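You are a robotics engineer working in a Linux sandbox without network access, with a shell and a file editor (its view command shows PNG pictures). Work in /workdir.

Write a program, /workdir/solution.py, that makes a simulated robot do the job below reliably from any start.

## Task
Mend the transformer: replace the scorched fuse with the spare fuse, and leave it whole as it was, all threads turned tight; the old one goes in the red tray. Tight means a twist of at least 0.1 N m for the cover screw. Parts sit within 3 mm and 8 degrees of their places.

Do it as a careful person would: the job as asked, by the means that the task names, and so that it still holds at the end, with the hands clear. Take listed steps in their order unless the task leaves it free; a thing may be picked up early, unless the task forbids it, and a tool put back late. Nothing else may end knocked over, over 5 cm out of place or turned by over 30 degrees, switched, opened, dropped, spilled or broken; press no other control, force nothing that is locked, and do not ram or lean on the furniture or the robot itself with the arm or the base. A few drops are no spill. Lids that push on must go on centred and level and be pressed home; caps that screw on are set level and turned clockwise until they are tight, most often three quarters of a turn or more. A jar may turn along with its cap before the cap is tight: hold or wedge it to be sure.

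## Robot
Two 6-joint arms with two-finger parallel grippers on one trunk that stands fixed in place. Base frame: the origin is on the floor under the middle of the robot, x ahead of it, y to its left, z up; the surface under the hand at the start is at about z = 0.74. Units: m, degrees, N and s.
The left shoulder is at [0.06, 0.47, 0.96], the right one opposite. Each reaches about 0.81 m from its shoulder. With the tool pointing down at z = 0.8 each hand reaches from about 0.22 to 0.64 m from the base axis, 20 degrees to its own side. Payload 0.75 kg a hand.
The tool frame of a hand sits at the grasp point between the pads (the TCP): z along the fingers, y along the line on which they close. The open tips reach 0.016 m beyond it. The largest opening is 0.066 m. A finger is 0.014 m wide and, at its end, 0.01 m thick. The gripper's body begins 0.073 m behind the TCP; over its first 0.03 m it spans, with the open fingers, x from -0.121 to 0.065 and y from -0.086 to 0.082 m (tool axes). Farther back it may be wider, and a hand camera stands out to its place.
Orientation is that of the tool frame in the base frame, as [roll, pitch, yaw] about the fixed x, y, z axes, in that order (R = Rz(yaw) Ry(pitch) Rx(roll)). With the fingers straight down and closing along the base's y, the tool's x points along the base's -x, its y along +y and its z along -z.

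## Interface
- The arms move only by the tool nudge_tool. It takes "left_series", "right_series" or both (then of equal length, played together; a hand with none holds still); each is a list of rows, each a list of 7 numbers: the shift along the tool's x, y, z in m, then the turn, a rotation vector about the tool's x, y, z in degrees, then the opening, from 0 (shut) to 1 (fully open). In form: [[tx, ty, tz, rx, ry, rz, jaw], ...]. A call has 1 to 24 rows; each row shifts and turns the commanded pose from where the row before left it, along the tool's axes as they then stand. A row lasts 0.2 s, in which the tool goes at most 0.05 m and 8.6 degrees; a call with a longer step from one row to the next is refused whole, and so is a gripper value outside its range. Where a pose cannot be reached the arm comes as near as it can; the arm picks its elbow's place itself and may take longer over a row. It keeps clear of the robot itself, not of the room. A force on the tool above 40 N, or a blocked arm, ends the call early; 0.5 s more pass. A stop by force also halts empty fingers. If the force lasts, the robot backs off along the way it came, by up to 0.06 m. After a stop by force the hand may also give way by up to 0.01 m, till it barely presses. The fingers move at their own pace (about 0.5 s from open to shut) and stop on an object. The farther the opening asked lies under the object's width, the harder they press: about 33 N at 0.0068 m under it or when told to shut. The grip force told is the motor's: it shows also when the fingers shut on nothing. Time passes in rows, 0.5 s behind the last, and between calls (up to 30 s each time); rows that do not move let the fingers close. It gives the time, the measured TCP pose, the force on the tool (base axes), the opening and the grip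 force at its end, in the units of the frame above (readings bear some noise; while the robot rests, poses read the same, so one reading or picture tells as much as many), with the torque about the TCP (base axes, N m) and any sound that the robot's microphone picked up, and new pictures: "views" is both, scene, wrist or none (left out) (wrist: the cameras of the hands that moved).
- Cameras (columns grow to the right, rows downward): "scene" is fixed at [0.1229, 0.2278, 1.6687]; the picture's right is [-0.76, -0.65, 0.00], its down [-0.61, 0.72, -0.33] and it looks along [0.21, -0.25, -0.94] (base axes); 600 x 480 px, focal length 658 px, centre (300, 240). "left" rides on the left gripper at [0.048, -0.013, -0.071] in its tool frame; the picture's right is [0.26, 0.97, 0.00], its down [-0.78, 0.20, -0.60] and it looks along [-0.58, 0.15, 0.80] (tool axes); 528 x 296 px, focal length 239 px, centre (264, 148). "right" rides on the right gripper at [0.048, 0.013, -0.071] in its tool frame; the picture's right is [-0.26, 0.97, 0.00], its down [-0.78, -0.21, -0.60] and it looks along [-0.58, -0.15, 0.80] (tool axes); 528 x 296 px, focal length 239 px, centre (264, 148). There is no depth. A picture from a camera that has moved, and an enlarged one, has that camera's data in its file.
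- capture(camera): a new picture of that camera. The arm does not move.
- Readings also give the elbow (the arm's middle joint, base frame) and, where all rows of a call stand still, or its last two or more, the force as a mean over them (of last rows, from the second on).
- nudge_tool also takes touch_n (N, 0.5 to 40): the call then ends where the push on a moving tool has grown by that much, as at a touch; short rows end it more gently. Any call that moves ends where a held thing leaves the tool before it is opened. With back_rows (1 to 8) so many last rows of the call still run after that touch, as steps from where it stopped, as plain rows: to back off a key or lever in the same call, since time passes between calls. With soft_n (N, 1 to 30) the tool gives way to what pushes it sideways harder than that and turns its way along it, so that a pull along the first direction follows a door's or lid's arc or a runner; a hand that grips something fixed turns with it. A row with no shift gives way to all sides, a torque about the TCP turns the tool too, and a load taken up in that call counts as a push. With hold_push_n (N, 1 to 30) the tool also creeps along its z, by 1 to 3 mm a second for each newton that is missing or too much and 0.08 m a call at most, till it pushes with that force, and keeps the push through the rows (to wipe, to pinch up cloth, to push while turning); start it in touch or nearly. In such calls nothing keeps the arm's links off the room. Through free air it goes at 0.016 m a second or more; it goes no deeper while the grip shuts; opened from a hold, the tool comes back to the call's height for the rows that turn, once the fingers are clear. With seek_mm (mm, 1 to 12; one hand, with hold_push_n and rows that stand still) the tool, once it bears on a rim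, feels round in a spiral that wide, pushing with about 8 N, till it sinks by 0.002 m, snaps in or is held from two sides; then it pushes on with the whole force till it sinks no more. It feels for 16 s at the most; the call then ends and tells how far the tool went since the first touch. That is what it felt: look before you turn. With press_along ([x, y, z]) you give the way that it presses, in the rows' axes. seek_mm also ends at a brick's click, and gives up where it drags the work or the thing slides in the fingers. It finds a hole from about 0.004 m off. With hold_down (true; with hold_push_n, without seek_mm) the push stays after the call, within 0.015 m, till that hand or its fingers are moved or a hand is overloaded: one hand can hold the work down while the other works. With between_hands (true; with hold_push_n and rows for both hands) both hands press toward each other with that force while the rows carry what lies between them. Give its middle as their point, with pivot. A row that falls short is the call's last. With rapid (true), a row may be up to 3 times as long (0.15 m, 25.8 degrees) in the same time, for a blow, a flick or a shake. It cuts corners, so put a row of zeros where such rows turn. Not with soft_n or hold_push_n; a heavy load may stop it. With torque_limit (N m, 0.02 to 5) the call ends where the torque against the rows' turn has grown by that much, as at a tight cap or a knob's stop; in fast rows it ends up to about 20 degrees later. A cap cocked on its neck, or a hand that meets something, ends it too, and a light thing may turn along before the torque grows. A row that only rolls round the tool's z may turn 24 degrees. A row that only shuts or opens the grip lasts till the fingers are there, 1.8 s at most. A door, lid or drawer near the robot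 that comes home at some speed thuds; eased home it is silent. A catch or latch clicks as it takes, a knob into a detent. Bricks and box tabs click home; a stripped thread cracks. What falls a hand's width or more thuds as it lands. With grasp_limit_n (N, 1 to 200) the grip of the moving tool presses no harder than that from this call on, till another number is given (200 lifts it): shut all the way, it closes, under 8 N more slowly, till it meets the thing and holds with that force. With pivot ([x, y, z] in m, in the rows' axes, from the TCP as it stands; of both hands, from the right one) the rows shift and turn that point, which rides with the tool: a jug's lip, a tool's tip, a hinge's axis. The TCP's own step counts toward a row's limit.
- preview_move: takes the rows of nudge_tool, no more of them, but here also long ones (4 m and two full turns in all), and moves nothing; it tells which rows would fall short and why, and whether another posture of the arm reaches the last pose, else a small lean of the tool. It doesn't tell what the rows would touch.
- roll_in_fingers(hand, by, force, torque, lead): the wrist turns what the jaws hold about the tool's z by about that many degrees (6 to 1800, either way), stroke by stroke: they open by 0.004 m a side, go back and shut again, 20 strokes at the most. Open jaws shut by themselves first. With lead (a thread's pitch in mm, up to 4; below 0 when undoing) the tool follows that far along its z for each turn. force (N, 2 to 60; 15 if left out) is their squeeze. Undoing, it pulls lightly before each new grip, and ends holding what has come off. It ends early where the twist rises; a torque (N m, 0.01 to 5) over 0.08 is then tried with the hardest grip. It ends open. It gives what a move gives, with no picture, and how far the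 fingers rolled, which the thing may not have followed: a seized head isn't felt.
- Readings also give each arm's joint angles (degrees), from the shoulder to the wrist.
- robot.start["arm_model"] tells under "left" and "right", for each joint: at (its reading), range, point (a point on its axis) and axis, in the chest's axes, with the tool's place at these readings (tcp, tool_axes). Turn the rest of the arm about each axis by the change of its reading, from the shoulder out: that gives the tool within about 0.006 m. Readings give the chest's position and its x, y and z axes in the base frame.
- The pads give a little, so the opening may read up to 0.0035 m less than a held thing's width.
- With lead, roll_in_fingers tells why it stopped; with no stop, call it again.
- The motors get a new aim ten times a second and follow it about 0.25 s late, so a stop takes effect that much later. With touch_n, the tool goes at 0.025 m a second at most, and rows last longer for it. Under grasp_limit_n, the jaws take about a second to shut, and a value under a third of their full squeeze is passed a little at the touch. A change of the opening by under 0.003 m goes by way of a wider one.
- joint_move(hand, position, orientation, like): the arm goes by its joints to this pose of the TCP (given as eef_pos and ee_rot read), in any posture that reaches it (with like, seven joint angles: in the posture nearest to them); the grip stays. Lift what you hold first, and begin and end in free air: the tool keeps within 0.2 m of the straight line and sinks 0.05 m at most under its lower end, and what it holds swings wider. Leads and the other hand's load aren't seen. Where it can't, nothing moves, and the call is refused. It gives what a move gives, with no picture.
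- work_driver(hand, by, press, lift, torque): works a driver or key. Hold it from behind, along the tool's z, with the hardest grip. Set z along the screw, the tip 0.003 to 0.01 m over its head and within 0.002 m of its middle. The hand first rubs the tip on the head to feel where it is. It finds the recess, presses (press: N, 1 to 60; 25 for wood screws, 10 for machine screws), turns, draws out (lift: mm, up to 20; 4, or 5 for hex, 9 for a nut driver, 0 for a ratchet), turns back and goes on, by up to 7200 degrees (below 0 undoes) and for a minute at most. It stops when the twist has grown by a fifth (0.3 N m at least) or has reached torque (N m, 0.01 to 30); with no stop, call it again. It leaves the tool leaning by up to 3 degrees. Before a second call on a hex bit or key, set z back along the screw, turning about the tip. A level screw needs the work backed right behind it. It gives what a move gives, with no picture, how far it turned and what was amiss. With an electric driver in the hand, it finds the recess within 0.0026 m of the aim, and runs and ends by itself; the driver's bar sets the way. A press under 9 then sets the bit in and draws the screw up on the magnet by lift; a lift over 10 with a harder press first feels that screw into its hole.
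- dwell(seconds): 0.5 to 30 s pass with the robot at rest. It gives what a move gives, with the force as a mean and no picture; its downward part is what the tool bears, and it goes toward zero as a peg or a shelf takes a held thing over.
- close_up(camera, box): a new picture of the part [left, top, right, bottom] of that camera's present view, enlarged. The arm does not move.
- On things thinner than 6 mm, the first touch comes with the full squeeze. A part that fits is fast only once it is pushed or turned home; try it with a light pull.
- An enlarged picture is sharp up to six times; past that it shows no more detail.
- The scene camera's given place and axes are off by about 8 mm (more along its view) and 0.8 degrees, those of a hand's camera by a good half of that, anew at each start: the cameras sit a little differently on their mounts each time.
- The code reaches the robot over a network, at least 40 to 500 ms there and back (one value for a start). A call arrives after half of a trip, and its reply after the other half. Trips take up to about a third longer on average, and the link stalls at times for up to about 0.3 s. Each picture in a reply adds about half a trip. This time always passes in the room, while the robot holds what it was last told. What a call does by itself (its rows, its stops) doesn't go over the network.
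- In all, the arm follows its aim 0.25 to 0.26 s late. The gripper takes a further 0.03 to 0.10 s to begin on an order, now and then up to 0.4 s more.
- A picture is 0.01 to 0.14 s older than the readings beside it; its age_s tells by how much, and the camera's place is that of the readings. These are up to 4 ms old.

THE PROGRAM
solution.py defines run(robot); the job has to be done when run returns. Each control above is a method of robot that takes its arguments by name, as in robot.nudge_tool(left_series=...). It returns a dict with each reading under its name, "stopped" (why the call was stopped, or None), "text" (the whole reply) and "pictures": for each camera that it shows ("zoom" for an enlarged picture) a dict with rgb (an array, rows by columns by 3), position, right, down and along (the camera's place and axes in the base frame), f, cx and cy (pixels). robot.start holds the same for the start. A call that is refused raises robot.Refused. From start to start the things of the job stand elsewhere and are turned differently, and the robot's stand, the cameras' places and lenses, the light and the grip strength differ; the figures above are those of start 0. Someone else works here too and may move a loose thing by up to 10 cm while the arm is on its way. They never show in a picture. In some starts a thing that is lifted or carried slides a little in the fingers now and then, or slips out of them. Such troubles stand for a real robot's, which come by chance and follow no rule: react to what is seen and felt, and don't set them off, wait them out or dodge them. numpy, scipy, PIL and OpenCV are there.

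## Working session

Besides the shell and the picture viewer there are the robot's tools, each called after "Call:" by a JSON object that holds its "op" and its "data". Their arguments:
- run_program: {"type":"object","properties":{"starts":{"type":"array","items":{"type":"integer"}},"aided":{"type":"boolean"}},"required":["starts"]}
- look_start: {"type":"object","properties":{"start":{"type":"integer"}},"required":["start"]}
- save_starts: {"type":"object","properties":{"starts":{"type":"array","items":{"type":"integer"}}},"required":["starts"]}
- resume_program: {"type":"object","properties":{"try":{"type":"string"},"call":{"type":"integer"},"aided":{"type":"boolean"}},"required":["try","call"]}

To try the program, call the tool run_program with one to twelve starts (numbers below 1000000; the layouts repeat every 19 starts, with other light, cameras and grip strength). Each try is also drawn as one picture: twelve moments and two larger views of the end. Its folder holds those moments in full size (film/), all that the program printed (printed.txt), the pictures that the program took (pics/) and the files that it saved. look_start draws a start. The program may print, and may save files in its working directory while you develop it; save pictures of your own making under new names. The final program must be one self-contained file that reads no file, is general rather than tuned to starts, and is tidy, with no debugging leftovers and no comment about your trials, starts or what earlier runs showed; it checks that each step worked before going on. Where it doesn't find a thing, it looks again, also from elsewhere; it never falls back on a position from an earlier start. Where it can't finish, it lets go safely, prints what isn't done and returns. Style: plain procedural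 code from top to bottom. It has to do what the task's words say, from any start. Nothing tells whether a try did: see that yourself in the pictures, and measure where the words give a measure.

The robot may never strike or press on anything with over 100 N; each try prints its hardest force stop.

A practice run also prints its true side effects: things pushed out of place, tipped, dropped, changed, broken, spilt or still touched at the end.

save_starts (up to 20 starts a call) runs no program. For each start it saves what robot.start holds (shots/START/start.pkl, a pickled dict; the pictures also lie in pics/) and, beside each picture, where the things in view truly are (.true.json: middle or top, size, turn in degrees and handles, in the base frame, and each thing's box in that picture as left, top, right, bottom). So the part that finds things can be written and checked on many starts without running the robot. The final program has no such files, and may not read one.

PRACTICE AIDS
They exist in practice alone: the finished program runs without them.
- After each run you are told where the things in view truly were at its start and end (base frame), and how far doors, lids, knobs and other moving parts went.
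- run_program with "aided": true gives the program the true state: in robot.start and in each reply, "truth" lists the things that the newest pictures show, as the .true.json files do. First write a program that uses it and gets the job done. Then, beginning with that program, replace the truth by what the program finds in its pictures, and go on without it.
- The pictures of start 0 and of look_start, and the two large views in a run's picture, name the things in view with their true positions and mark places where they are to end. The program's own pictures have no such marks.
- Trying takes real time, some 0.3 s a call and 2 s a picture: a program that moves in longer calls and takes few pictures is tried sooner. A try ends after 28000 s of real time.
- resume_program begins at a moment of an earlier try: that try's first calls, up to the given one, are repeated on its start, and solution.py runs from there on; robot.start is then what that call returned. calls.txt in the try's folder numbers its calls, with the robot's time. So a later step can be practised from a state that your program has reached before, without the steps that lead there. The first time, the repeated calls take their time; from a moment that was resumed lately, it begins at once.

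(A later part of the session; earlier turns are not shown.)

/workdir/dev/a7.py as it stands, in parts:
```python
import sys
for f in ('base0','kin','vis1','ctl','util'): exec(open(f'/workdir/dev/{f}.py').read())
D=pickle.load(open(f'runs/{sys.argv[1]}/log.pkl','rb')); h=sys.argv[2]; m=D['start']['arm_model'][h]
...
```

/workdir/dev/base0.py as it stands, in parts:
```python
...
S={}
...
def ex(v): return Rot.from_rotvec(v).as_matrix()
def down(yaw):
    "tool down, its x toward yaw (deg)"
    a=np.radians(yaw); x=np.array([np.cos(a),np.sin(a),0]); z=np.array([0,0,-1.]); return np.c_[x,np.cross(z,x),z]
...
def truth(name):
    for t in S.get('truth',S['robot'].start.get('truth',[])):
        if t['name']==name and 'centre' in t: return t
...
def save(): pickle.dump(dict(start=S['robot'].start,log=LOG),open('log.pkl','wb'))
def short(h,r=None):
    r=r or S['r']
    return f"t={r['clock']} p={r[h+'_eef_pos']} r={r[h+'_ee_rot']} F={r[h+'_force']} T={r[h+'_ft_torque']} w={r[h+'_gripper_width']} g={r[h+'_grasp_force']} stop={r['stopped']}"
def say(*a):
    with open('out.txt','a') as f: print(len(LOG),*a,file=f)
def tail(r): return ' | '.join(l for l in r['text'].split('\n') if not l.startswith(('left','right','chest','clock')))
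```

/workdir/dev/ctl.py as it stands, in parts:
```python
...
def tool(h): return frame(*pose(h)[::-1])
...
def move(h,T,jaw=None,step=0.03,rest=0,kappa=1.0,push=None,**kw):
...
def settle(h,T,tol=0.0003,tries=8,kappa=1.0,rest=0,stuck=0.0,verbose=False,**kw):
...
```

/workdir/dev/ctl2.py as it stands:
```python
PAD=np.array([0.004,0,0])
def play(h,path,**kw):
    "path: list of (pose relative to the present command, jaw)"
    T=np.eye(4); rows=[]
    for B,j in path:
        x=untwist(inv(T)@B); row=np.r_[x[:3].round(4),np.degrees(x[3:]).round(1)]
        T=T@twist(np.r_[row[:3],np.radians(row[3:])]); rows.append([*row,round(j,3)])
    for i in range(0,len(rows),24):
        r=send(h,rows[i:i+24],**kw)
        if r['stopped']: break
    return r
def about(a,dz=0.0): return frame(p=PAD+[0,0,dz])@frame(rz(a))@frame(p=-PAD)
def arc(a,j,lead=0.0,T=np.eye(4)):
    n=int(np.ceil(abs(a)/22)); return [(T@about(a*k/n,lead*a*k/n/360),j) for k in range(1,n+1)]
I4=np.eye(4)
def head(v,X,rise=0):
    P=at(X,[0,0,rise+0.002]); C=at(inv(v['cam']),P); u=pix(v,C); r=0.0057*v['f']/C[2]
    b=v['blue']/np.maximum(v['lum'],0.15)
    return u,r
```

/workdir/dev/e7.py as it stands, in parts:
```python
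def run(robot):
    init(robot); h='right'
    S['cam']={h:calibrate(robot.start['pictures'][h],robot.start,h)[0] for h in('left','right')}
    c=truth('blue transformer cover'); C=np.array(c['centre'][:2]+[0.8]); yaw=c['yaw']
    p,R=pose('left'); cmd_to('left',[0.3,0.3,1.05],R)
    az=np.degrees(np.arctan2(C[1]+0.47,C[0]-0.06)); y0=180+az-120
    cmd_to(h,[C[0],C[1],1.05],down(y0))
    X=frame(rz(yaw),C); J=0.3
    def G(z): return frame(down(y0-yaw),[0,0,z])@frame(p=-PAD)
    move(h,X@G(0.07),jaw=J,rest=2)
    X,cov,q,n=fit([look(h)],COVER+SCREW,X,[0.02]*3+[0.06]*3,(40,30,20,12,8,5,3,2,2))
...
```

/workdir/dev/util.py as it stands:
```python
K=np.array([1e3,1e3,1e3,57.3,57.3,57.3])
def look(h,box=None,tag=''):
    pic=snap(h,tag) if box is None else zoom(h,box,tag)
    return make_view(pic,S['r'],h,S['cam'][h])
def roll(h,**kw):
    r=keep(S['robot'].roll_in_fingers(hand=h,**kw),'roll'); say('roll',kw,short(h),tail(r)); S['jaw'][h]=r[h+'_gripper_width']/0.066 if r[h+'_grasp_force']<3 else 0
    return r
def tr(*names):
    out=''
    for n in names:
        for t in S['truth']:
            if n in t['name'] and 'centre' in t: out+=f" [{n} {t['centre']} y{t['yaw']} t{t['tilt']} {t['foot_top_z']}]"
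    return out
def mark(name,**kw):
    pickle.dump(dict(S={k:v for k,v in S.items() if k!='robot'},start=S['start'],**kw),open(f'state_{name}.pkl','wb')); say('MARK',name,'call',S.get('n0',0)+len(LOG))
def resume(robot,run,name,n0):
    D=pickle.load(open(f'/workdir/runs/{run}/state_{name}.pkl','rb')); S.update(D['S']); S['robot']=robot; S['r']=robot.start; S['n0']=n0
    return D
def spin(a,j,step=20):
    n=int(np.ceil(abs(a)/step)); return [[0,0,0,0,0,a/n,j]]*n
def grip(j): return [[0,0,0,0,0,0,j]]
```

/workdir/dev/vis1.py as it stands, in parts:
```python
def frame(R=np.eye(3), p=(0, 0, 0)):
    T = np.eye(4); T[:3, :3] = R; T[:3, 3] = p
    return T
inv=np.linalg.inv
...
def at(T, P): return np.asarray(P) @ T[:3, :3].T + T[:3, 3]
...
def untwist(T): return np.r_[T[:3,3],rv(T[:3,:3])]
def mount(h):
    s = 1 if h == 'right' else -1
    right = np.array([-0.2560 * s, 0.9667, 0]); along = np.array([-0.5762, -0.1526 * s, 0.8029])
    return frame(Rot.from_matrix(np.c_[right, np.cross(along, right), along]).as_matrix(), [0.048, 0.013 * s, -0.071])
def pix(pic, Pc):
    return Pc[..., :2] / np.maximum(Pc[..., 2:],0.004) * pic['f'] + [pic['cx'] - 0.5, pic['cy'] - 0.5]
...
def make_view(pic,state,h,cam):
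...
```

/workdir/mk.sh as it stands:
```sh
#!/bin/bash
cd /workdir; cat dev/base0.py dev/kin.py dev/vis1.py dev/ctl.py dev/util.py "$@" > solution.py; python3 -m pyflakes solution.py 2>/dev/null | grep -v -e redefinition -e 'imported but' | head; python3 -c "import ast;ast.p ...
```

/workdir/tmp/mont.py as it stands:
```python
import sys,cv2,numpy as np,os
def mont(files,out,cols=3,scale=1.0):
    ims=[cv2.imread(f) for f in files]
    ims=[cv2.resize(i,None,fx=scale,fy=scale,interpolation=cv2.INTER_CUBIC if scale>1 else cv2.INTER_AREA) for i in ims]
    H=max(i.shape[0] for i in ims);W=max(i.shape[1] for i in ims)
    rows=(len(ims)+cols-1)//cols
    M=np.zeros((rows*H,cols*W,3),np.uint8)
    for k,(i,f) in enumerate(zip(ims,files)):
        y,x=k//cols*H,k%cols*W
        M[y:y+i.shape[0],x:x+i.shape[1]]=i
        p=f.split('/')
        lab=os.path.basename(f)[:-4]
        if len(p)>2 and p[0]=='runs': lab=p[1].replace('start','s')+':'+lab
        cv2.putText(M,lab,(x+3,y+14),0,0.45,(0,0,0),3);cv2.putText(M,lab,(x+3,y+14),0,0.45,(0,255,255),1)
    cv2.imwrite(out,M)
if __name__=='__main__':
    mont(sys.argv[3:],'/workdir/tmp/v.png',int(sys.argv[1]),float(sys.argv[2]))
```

View /workdir/tmp/v1.png

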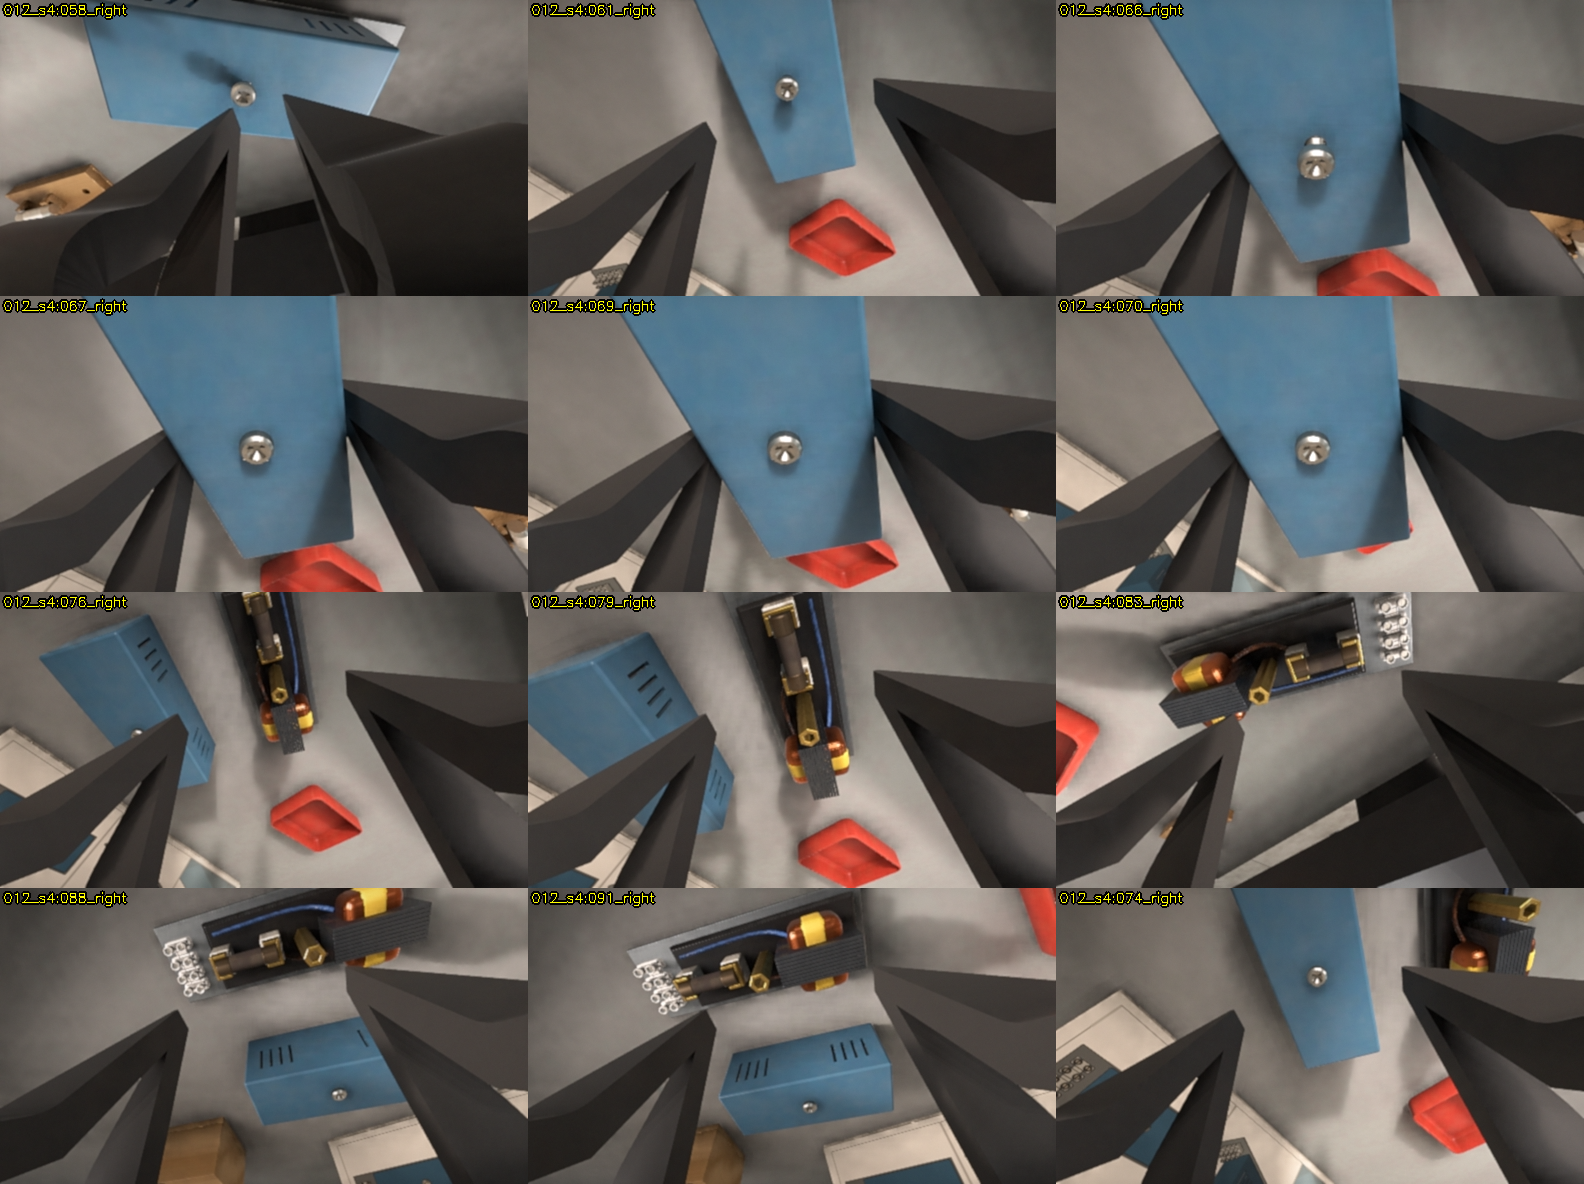

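View /workdir/tmp/v.png

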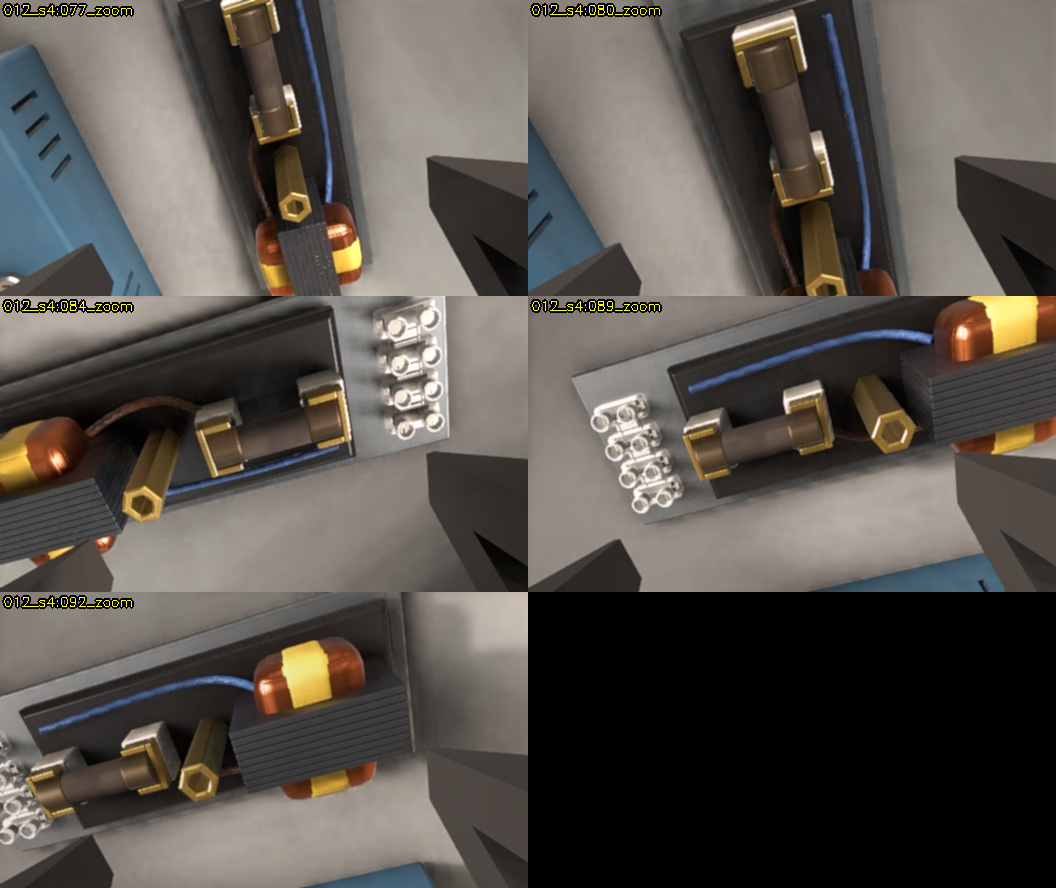

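```bash
cd /workdir; sed -n '54,58p' runs/012_start4/calls.txt | cut -c1-200
cat > dev/e9.py <<'EOF'
def zoom_at(h,P,half):
    T=inv(tool(h)@S['cam'][h]); u=pix(dict(f=239.3,cx=264,cy=148),at(T,P)); w=half; hh=half*296/528
    x=np.clip(u[0],w,528-w); y=np.clip(u[1],hh,296-hh)
    return look(h,[x-w,y-hh,x+w,y+hh])
def run(robot):
    D=resume(robot,'012_start4','aside',56); X=D['X']; h='right'; J=0.3
    def G(z,x=0.037): return frame(down(0),[x,0,z])@frame(p=-PAD)
    move(h,X@G(0.04),jaw=J,rest=2)
    settle(h,X@G(0.0),tol=0.001,tries=3,kappa=0.7,rest=1); look(h)
    move(h,X@G(-0.016),rest=2); say(untwist(inv(G(-0.016))@inv(X)@tool(h))*K); look(h)
    r=play(h,[(I4,0)]*2,views='wrist'); say(short(h),tr('scorched','base'))
    T=tool(h)
    for dz in (0.005,0.012,0.04):
        r=move(h,frame(p=[0,0,dz])@T,step=0.005,rest=1,views='wrist'); say(short(h),tail(r),tr('scorched','base'))
    mark('pulled',X=X)
    move(h,frame(p=[0,0,0.09])@T)
    c=truth('red tray'); P=np.array([0.44,0.10,0.80]); az=np.arctan2(P[1]+0.47,P[0]-0.06)
    R=ex(np.radians(-30)*np.array([-np.sin(az),np.cos(az),0]))@down(np.degrees(az)+180)
    move(h,frame(R,P+[0,0,0.05]),rest=1,views='wrist'); say(short(h))
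    move(h,frame(R,P+[0,0,-0.027]),rest=2,step=0.015,views='wrist'); say(short(h),tr('scorched'))
    r=play(h,[(I4,0.4)]*2+[(frame(p=[0,0,-0.04]),0.4),(frame(p=[0,0,-0.08]),1)],views='wrist'); say(short(h),tail(r),tr('scorched'))
    move(h,X@G(0.08),jaw=1,rest=1)
    mark('binned',X=X)
    F=at(X,[0.037,0,-0.028])
    for a,tilt,x,y,z in ((0,0,0.037,0,0.025),(0,0,0.0,0,0.03),(90,0,0.037,0,0.025),(-90,0,0.037,0,0.025),(90,25,0.037,0.0,0.02),(90,0,0.037,-0.04,0.025),(0,20,0.045,0,0.02)):
        move(h,X@frame(down(a)@ex([0,np.radians(-tilt),0]),[x,y,z]),rest=3); look(h); zoom_at(h,F,66); zoom_at(h,at(X,[0,0,-0.003]),44)
        say(short(h),tr('base'))
    save()
EOF
./mk.sh dev/ctl2.py dev/e9.py
```

```text
54 115.0 s nudge_tool
55 117.5 s nudge_tool
56 119.1 s nudge_tool
57 121.1 s nudge_tool
58 121.2 s capture
```

Call:
{"op": "resume_program", "data": {"try": "012_start4", "call": 56, "aided": true}}

```text
start 4: the program crashed; ended at 128 s after 9 calls; force stops 0; side effects: trafo base is still touched; picture: runs/013_start4/film.png
truly, at the start (base frame, m): transformer base middle [0.333, -0.075, 0.768], turned -119.0 degrees; blue transformer cover middle [0.34, -0.063, 0.772], turned -119.0 degrees; spare fuse middle [0.277, 0.166, 0.764], turned -92.0 degrees; cover screw middle [0.34, -0.063, 0.796], turned -119.0 degrees; red tray top [0.44, 0.13, 0.744], turned -90.0 degrees; wooden fuse rest middle [0.277, 0.148, 0.751], turned -92.0 degrees; orange screwdriver middle [0.452, -0.318, 0.85], turned -123.0 degrees; red tray middle [0.44, 0.13, 0.752], turned -90.0 degrees; wooden tool stand middle [0.455, -0.314, 0.773], turned -117.0 degrees
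truly, at the end (base frame, m): transformer base middle [0.33, -0.078, 0.769], turned -119.0 degrees; blue transformer cover middle [0.435, -0.115, 0.767], turned -118.0 degrees; cover screw middle [0.436, -0.115, 0.791], turned 97.0 degrees; scorched fuse middle [0.319, -0.098, 0.773], turned -119.0 degrees; red tray top [0.44, 0.13, 0.744], turned -90.0 degrees; red tray middle [0.44, 0.13, 0.752], turned -90.0 degrees; wooden tool stand middle [0.455, -0.314, 0.773], turned -117.0 degrees; transformer leaflet middle [0.71, -0.021, 0.873], turned -105.0 degrees
Traceback (most recent call last):
  File "solution.py", line 282, in run
    r=move(h,frame(p=[0,0,dz])@T,step=0.005,rest=1,views='wrist'); say(short(h),tail(r),tr('scorched','base'))
                                                                                ~~~~^^^
  File "solution.py", line 59, in tail
    def tail(r): return ' | '.join(l for l in r['text'].split('\n') if not l.startswith(('left','right','chest','clock')))
                                              ~^^^^^^^^
TypeError: tuple indices must be integers or slices, not str
```

```bash
cd /workdir; cat runs/013*/out.txt | sed -e 's/cover screw/cs/g' -e 's/  */ /g' | cut -c1-400; ls runs/013*/pics/*.png | xargs -n1 basename | tr '\n' ' '
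```

```text
6 [-0.47 -0.92 -1.62 -0.01 -0.37 -0.11]
8 t=126.8 p=[0.3222, -0.0892, 0.7846] r=[176.9, 2.5, -118.4] F=[1.0, -0.6, 8.5] T=[-0.23, 0.13, -0.06] w=0.0153 g=27.7 stop=None [scorched [0.321, -0.098, 0.772] y-119.0 t0 [0.767, 0.777]] [base [0.332, -0.078, 0.768] y-119.0 t0 [0.74, 0.797]]
076_right.png 082_right.png 084_right.png 085_right.png 086_right.png 
```

```bash
cd /workdir; P=runs/013_start4/pics; python3 tmp/mont.py 2 1.5 $P/082_right.png $P/084_right.png $P/085_right.png $P/086_right.png
```

```text
(no output)
```

View /workdir/tmp/v.png

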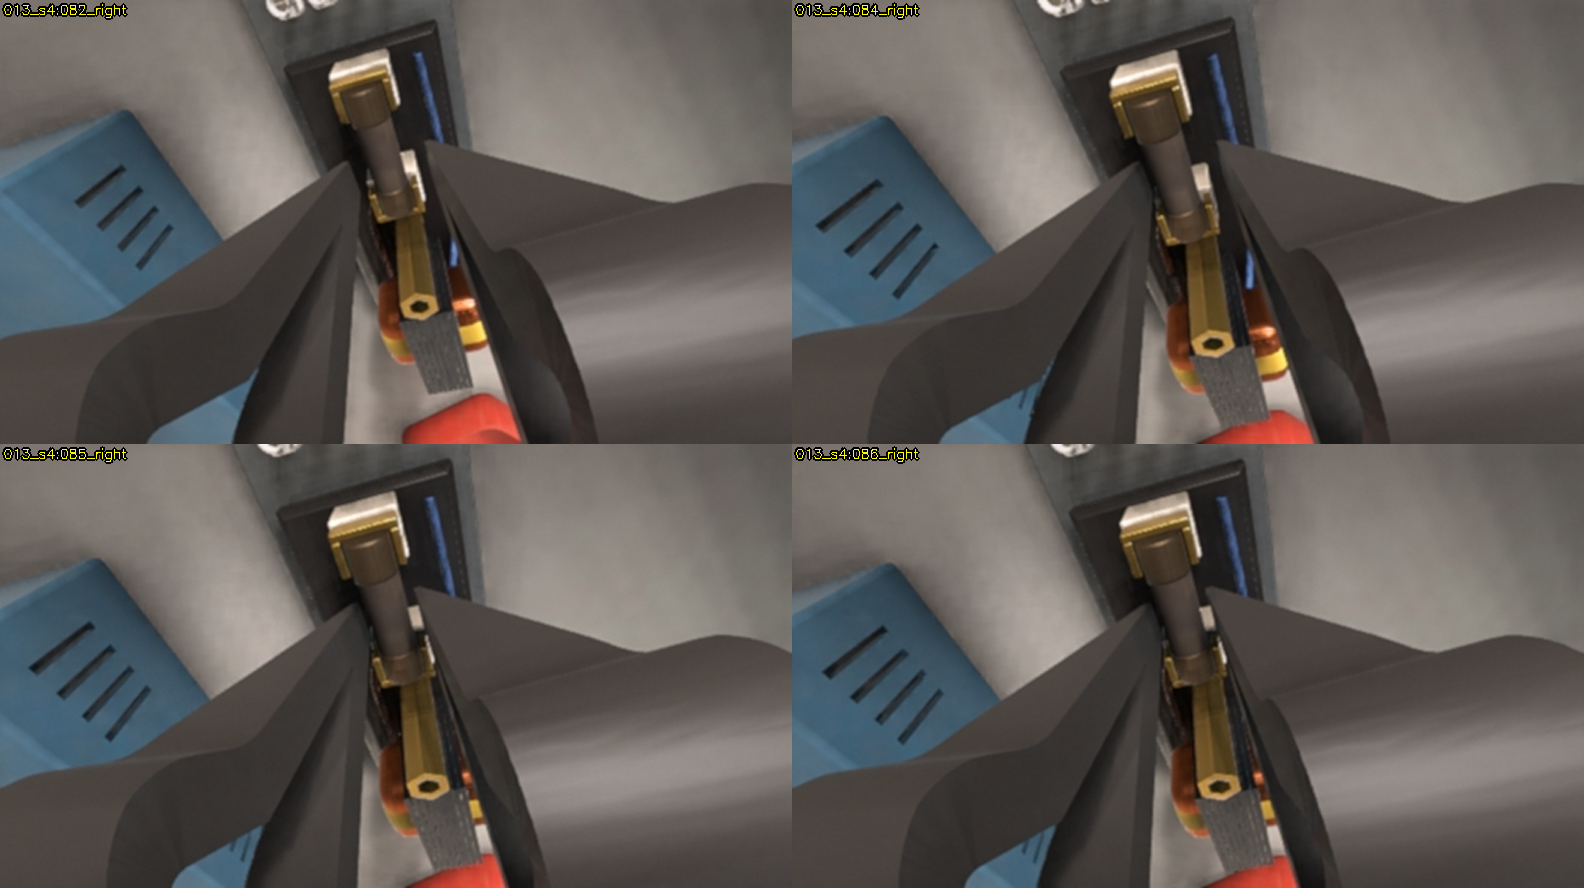

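```bash
cd /workdir; cat > dev/lib.py <<'EOF'
import sys,glob,os
for f in ('base0','kin','vis1','ctl','util','ctl2'): exec(open(f'/workdir/dev/{f}.py').read())
def load(run,state=None):
    D=pickle.load(open(f'/workdir/runs/{run}/log.pkl','rb')); return D
def views_of(D,cam,h='right'):
    out=[]
    for i,l in enumerate(D['log']):
        for k,p in l['reply'].get('pictures',{}).items():
            if k in (h,'zoom'): v=make_view(p,l['state'],h,cam); v['i']=i+1; v['kind']=k; out.append(v)
    return out
def rect(v,X,xr,yr,z,s=8,axes='xy'):
    gx,gy=np.meshgrid(np.arange(xr[0],xr[1],1/s),np.arange(yr[1],yr[0],-1/s))
    P={'xy':np.dstack([gx,gy,0*gx+z]),'xz':np.dstack([gx,0*gx+z,gy]),'yz':np.dstack([0*gx+z,gx,gy])}[axes]/1e3
    u=pix(v,at(inv(v['cam'])@X,P)).astype(np.float32)
    im=cv2.remap(v['rgb'],u[...,0],u[...,1],cv2.INTER_CUBIC)
    for x in range(int(np.ceil(xr[0]/5))*5,xr[1],5):
        for y in range(int(np.ceil(yr[0]/5))*5,yr[1],5):
            cv2.circle(im,(int((x-xr[0])*s),int((yr[1]-y)*s)),1,(0,255,0) if x%10==0 and y%10==0 else (0,160,255),-1)
        if x%10==0: cv2.putText(im,str(x),(int((x-xr[0])*s)-6,10),0,0.35,(0,255,0))
    for y in range(int(np.ceil(yr[0]/10))*10,yr[1],10): cv2.putText(im,str(y),(0,int((yr[1]-y)*s)+4),0,0.35,(0,255,0))
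    return im
def show(ims,cols=2,name='v'):
    H=max(i.shape[0] for i in ims);W=max(i.shape[1] for i in ims); rows=(len(ims)+cols-1)//cols
    M=np.zeros((rows*H,cols*W,3),np.uint8)
    for k,i in enumerate(ims): M[k//cols*H:k//cols*H+i.shape[0],k%cols*W:k%cols*W+i.shape[1]]=i
    cv2.imwrite(f'/workdir/tmp/{name}.png',M[...,::-1])
EOF
cat > dev/a8.py <<'EOF'
exec(open('/workdir/dev/lib.py').read())
D=load('012_start4'); st=pickle.load(open('runs/012_start4/state_aside.pkl','rb')); X=st['X']; cam=st['S']['cam']['right']
print(untwist(inv(mount('right'))@cam)*K, cam[:3,3])
V=[v for v in views_of(D,cam) if v['kind']=='zoom']
show([rect(v,X,(-10,75),(-25,25),-23,s=9) for v in V])
EOF
python3 dev/a8.py
```

```text
[ 0.08 -1.07  3.44  0.04 -0.05  0.4 ] [ 0.05  0.01 -0.07]
```

View /workdir/tmp/v.png

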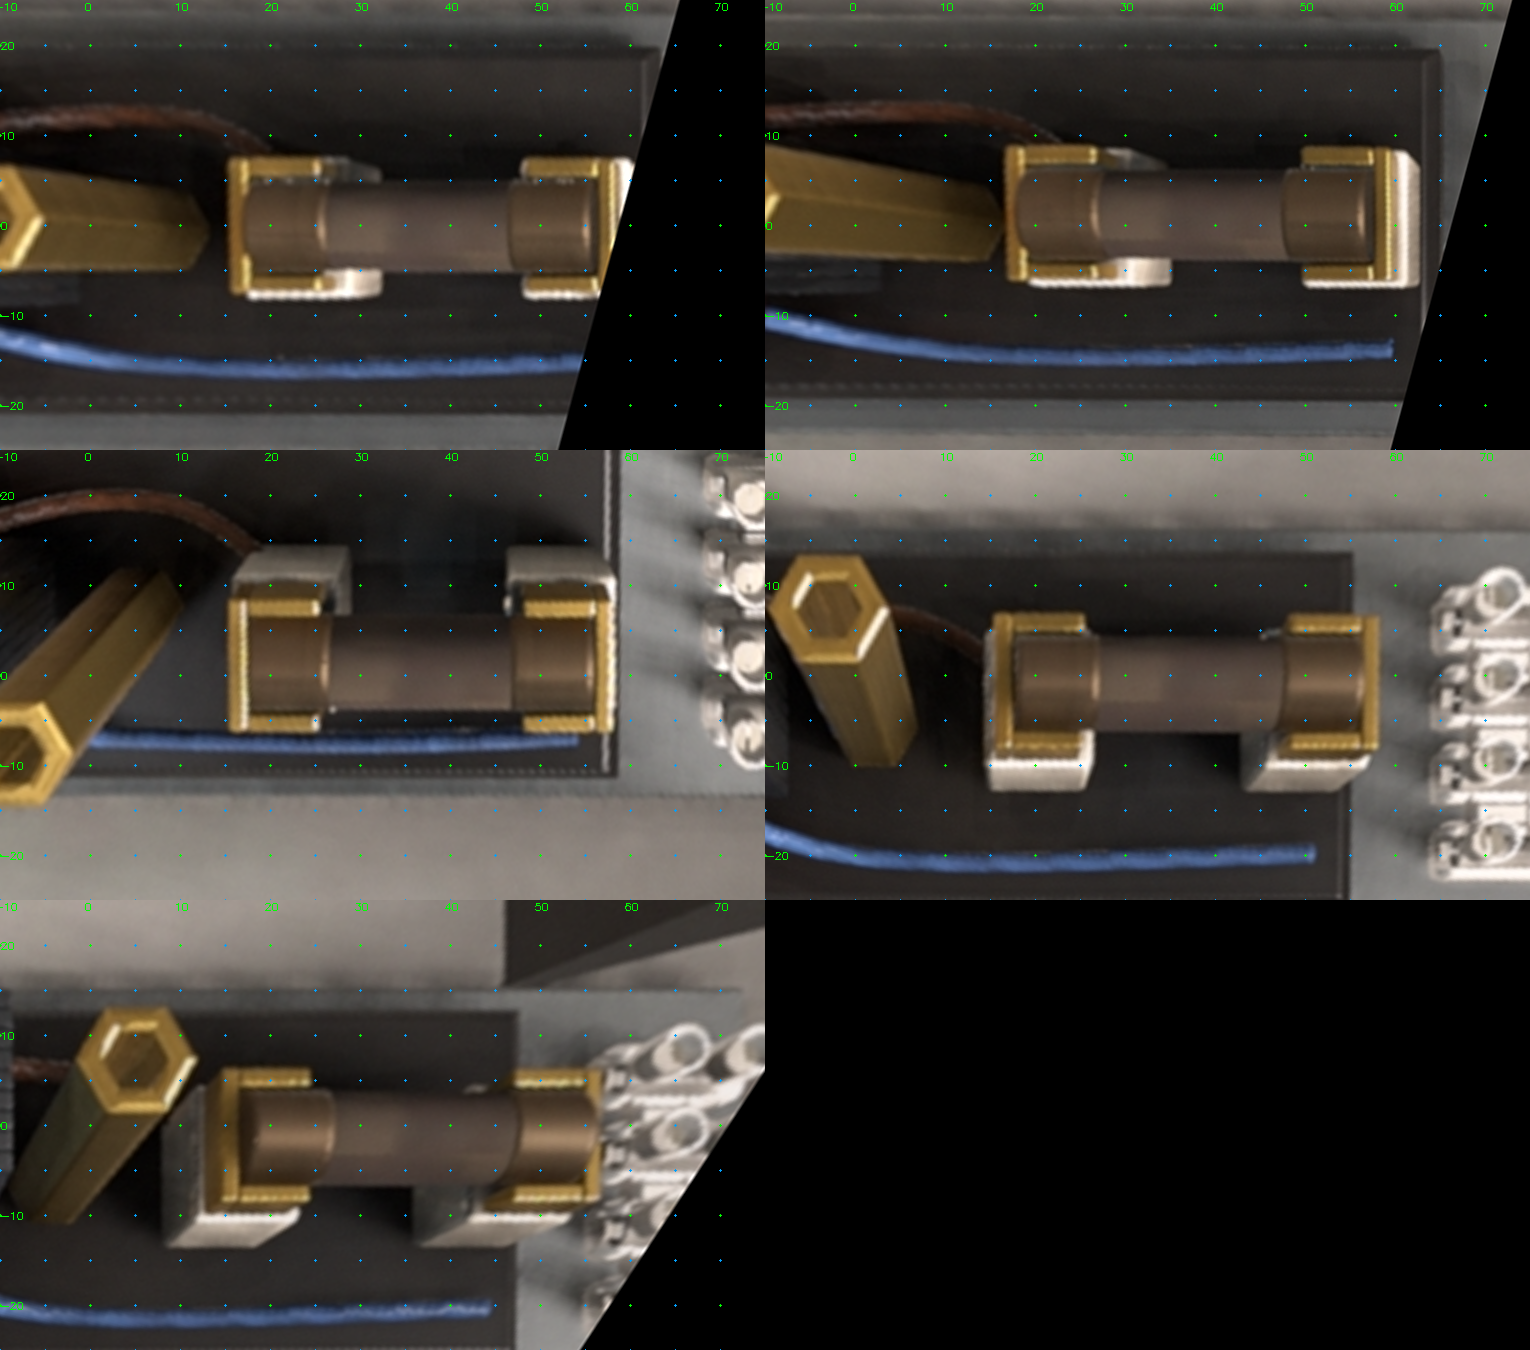

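```bash
cd /workdir; python3 - <<'EOF'
s=open('dev/e9.py').read()
a=s.index("    settle(h,X@G(0.0)"); b=s.index("    T=tool(h)")
s=s[:a]+'''    for dx in (0.010,0.008,0.006,0.002,0.004):
        g=G(-0.015,0.037+dx)
        settle(h,X@G(0.0,0.037+dx),tol=0.001,tries=3,kappa=0.7,rest=1)
        move(h,X@g,rest=2)
        r=play(h,[(I4,0)]*2,views='wrist'); say(dx,untwist(inv(X)@tool(h))[:3]*1e3,r[h+'_gripper_width'],r[h+'_force'],tr('scorched'))
        if dx!=0.004: play(h,[(I4,J)]*2)
'''+s[b:]
s=s.replace("r=move(h,frame(p=[0,0,dz])@T,step=0.005,rest=1,views='wrist');","move(h,frame(p=[0,0,dz])@T,step=0.005,rest=1,views='wrist'); r=S['r'];")
open('dev/e9.py','w').write(s)
EOF
./mk.sh dev/ctl2.py dev/e9.py
```

```text
(no output)
```

Call:
{"op": "resume_program", "data": {"try": "012_start4", "call": 56, "aided": true}}

```text
start 4: the program ran to its end; ended at 192 s after 64 calls; force stops 0; side effects: none; picture: runs/014_start4/film.png
truly, at the start (base frame, m): transformer base middle [0.333, -0.075, 0.768], turned -119.0 degrees; blue transformer cover middle [0.34, -0.063, 0.772], turned -119.0 degrees; spare fuse middle [0.277, 0.166, 0.764], turned -92.0 degrees; cover screw middle [0.34, -0.063, 0.796], turned -119.0 degrees; red tray top [0.44, 0.13, 0.744], turned -90.0 degrees; wooden fuse rest middle [0.277, 0.148, 0.751], turned -92.0 degrees; orange screwdriver middle [0.452, -0.318, 0.85], turned -123.0 degrees; red tray middle [0.44, 0.13, 0.752], turned -90.0 degrees; wooden tool stand middle [0.455, -0.314, 0.773], turned -117.0 degrees
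truly, at the end (base frame, m): transformer base middle [0.326, -0.082, 0.768], turned -119.0 degrees; blue transformer cover middle [0.435, -0.115, 0.767], turned -118.0 degrees; scorched fuse middle [0.433, 0.09, 0.749], turned -127.0 degrees; red tray top [0.431, 0.11, 0.744], turned -95.0 degrees; red tray middle [0.431, 0.11, 0.752], turned -95.0 degrees; wooden tool stand middle [0.455, -0.314, 0.773], turned -117.0 degrees; transformer leaflet middle [0.71, -0.021, 0.873], turned -105.0 degrees
```

```bash
cd /workdir; cat runs/014*/out.txt | sed -e 's/cover screw/cs/g' -e 's/  */ /g' | cut -c1-400; ls runs/014*/pics/*.png | xargs -n1 basename | tr '\n' ' '
```

```text
5 0.01 [ 44.85 1.68 -14. ] 0.0147 [-2.2, -4.2, 11.3] [scorched [0.32, -0.098, 0.772] y-119.0 t0 [0.767, 0.777]]
11 0.008 [ 39.07 0.5 -11.56] 0.0087 [0.1, -0.9, 6.1] [scorched [0.319, -0.097, 0.772] y-119.0 t0 [0.767, 0.778]]
16 0.006 [ 36.67 0.05 -13.08] 0.0087 [0.0, -0.9, 4.6] [scorched [0.319, -0.097, 0.772] y-119.0 t1 [0.767, 0.777]]
21 0.002 [ 32.03 0.35 -12.32] 0.0148 [-0.8, -1.3, 5.9] [scorched [0.319, -0.097, 0.772] y-119.0 t1 [0.767, 0.777]]
27 0.004 [ 39.08 -0.48 -15.83] 0.0088 [-3.4, -5.0, 3.0] [scorched [0.318, -0.097, 0.772] y-119.0 t2 [0.767, 0.777]]
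28 t=151.5 p=[0.3163, -0.0943, 0.7835] r=[176.9, 1.1, -118.6] F=[5.5, 7.2, -11.0] T=[0.28, -0.13, -0.09] w=0.0088 g=28.3 stop=None [scorched [0.318, -0.098, 0.773] y-119.0 t2 [0.767, 0.778]] [base [0.329, -0.078, 0.769] y-119.0 t0 [0.74, 0.797]]
29 t=153.2 p=[0.3154, -0.095, 0.7946] r=[176.6, 0.8, -118.4] F=[5.0, 5.6, -9.6] T=[0.05, -0.13, 0.0] w=0.0088 g=27.8 stop=None [scorched [0.317, -0.099, 0.784] y-119.0 t2 [0.778, 0.789]] [base [0.328, -0.079, 0.776] y-119.0 t5 [0.739, 0.812]]
30 t=155.4 p=[0.3175, -0.0909, 0.8274] r=[176.8, 2.3, -118.6] F=[0.8, 1.0, -6.7] T=[0.26, -0.08, -0.07] w=0.0088 g=28.3 stop=None heard: pop [scorched [0.32, -0.095, 0.816] y-119.0 t2 [0.811, 0.822]] [base [0.326, -0.082, 0.768] y-119.0 t0 [0.74, 0.797]]
30 MARK pulled call 86
32 t=159.3 p=[0.4434, 0.1026, 0.8565] r=[-180.0, 29.6, -123.4] F=[-10.8, -17.2, -0.7] T=[0.27, -0.08, 0.02] w=0.0088 g=27.6 stop=None
33 t=161.8 p=[0.4408, 0.1007, 0.7737] r=[-179.9, 30.1, -123.5] F=[1.5, 1.1, 3.7] T=[-0.22, 0.14, 0.03] w=0.0088 g=27.3 stop=None [scorched [0.443, 0.102, 0.761] y-123.0 t29 [0.747, 0.775]]
34 t=163.9 p=[0.4161, 0.0642, 0.8225] r=[-180.0, 28.3, -123.7] F=[10.4, 15.8, -4.1] T=[-0.27, 0.14, 0.0] w=0.0656 g=0.0 stop=None [scorched [0.433, 0.09, 0.749] y-127.0 t62 [0.742, 0.756]]
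35 MARK binned call 91
39 t=168.5 p=[0.3217, -0.0928, 0.8252] r=[176.8, 2.3, -118.5] F=[1.2, 1.0, 2.9] T=[-0.19, 0.18, -0.04] w=0.0656 g=0.0 stop=None [base [0.326, -0.082, 0.768] y-119.0 t0 [0.74, 0.797]]
43 t=170.9 p=[0.3371, -0.0639, 0.8288] r=[176.8, 1.6, -118.5] F=[-6.5, -9.3, 0.9] T=[0.25, -0.09, -0.06] w=0.0656 g=0.1 stop=None [base [0.326, -0.082, 0.768] y-119.0 t0 [0.74, 0.797]]
47 t=175.4 p=[0.3192, -0.0928, 0.8245] r=[-177.9, 3.1, -28.1] F=[6.1, 9.3, -3.9] T=[-0.26, 0.1, 0.04] w=0.0656 g=0.0 stop=None [base [0.326, -0.082, 0.768] y-119.0 t0 [0.74, 0.797]]
52 t=179.8 p=[0.3188, -0.0938, 0.8251] r=[-176.8, -1.6, 47.4] F=[5.8, 7.1, -4.2] T=[-0.02, 0.15, -0.02] w=0.0656 g=0.0 stop=None [base [0.326, -0.082, 0.768] y-119.0 t0 [0.74, 0.797]]
56 t=183.9 p=[0.3198, -0.0899, 0.8231] r=[-177.4, 27.7, -26.7] F=[1.0, 1.4, 2.9] T=[-0.18, 0.19, 0.21] w=0.0656 g=0.0 stop=None [base [0.326, -0.082, 0.768] y-119.0 t0 [0.74, 0.797]]
60 t=186.7 p=[0.2827, -0.0784, 0.8232] r=[-178.4, 3.0, -28.9] F=[5.1, 10.0, -3.3] T=[-0.2, 0.22, -0.07] w=0.0656 g=0.0 stop=None [base [0.326, -0.082, 0.768] y-119.0 t0 [0.74, 0.797]]
64 t=191.4 p=[0.3152, -0.0982, 0.8192] r=[176.1, 22.2, -119.8] F=[6.1, 7.7, -4.6] T=[-0.13, 0.23, -0.02] w=0.0656 g=0.1 stop=None [base [0.326, -0.082, 0.768] y-119.0 t0 [0.74, 0.797]]
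077_right.png 083_right.png 090_right.png 096_right.png 101_right.png 108_right.png 109_right.png 110_right.png 112_right.png 114_right.png 115_right.png 117_right.png 120_right.png 121_zoom.png 122_zoom.png 125_right.png 126_zoom.png 127_zoom.png 129_right.png 130_zoom.png 131_zoom.png 134_right.png 135_zoom.png 137_zoom.png 139_right.png 140_zoom.png 141_zoom.png 143_right.png 144_zoom.png 145_zoom.png 148_right.png 149_zoom.png 150_zoom.png 
```

```bash
cd /workdir; P=runs/014_start4/pics; python3 tmp/mont.py 3 1.0 $P/120_right.png $P/121_zoom.png $P/122_zoom.png $P/129_right.png $P/130_zoom.png $P/131_zoom.png $P/139_right.png $P/140_zoom.png $P/141_zoom.png $P/143_right.png $P/144_zoom.png $P/145_zoom.png $P/148_right.png $P/149_zoom.png $P/126_zoom.png $P/108_right.png $P/109_right.png $P/110_right.png
```

```text
(no output)
```

View /workdir/tmp/v.png

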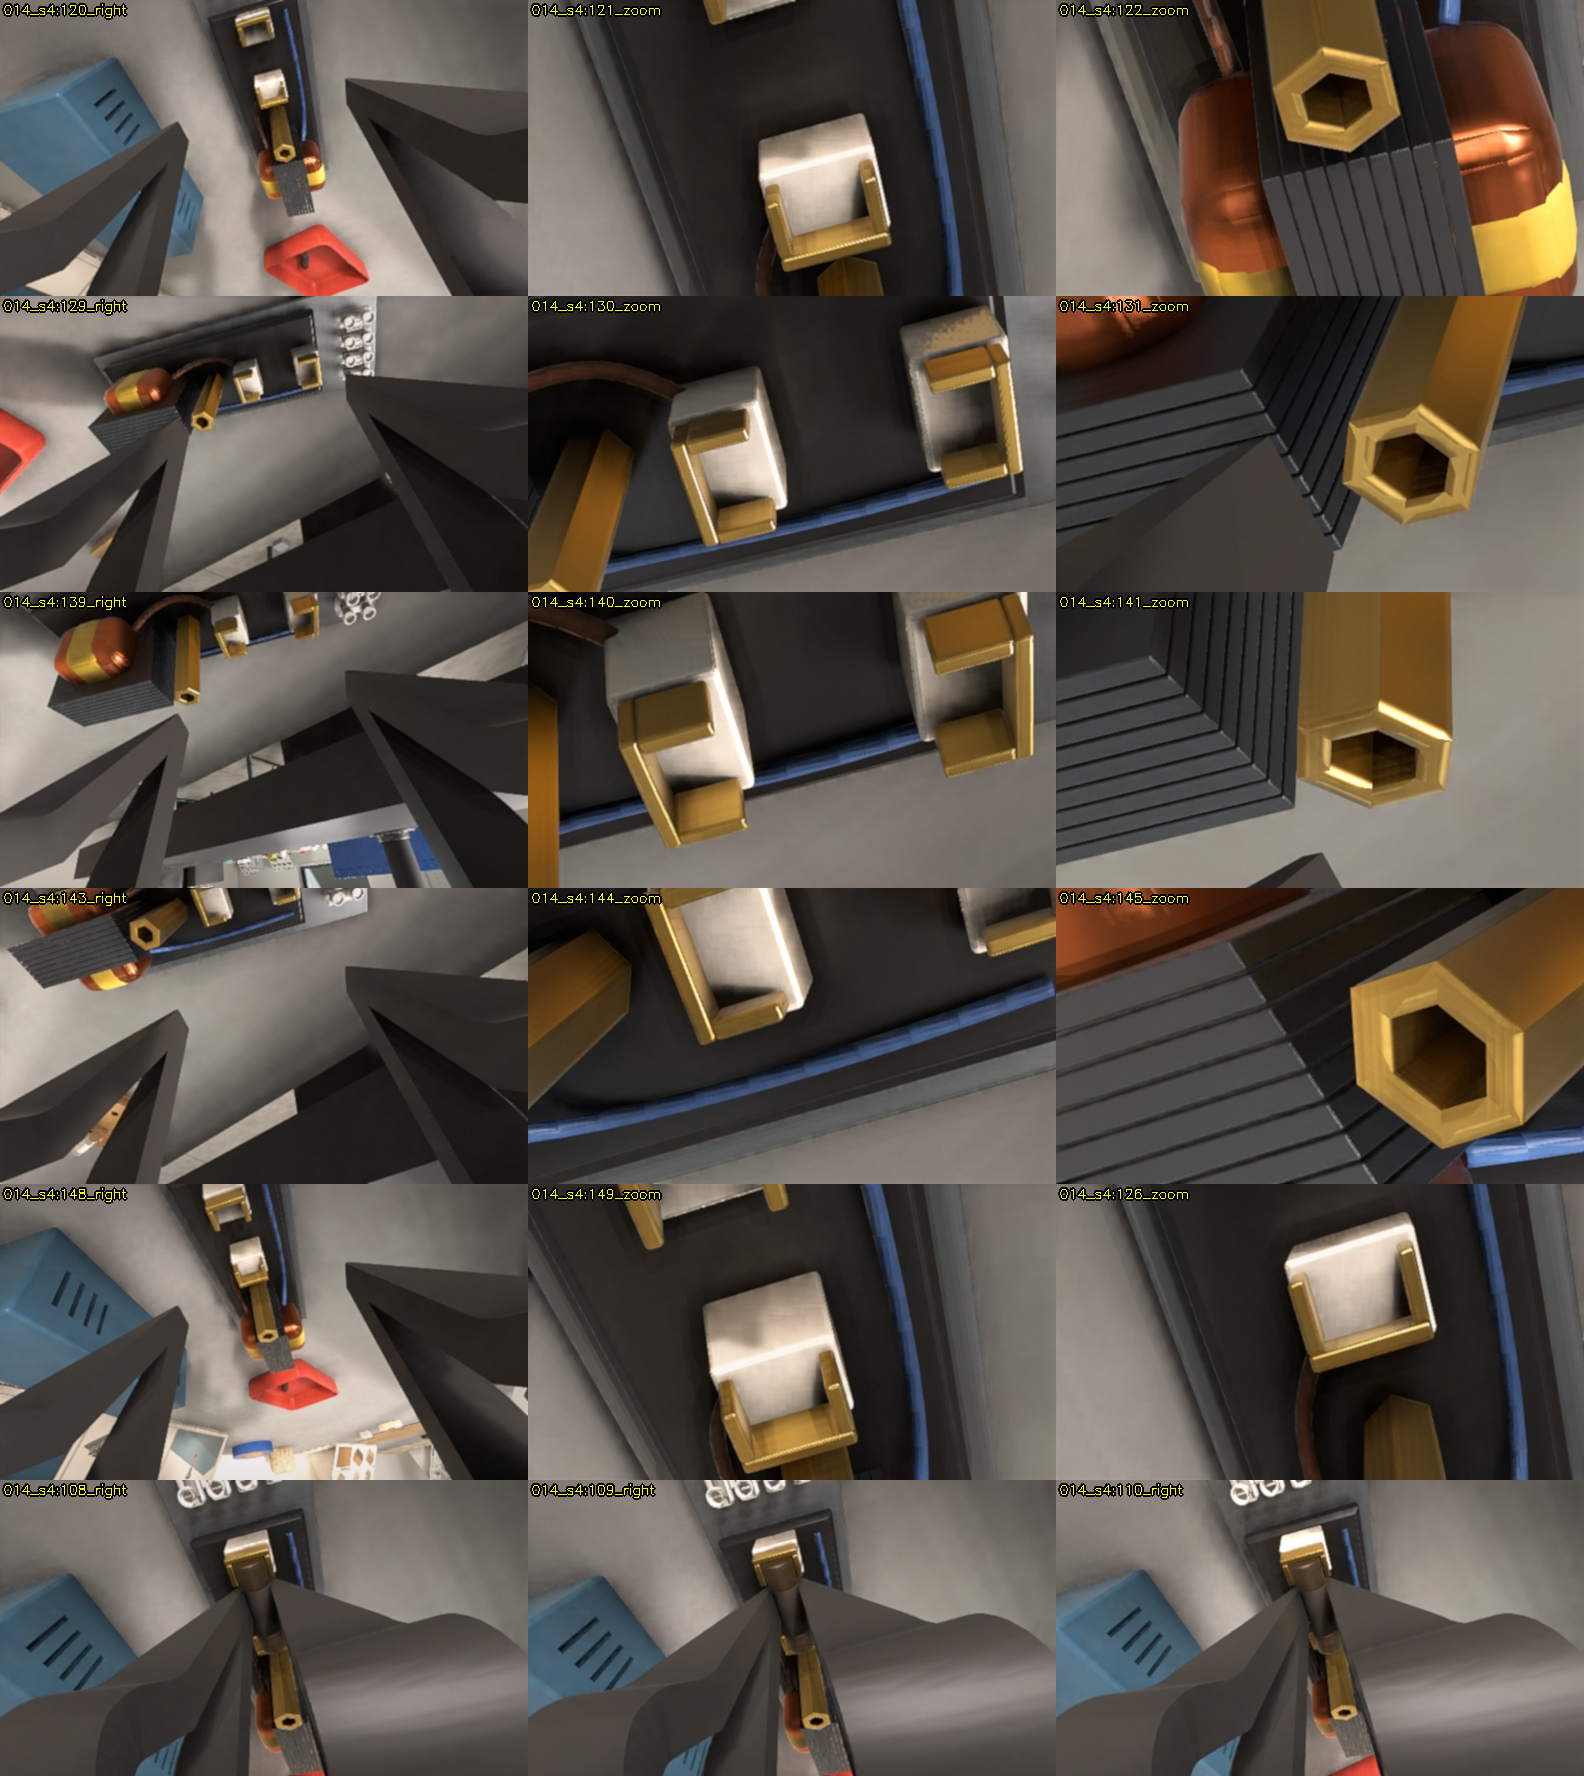

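```bash
cd /workdir; python3 tmp/mont.py 4 0.75 $(for i in $(seq 0 18); do echo shots/$i/pics/000_right.png; done)
```

```text
(no output)
```

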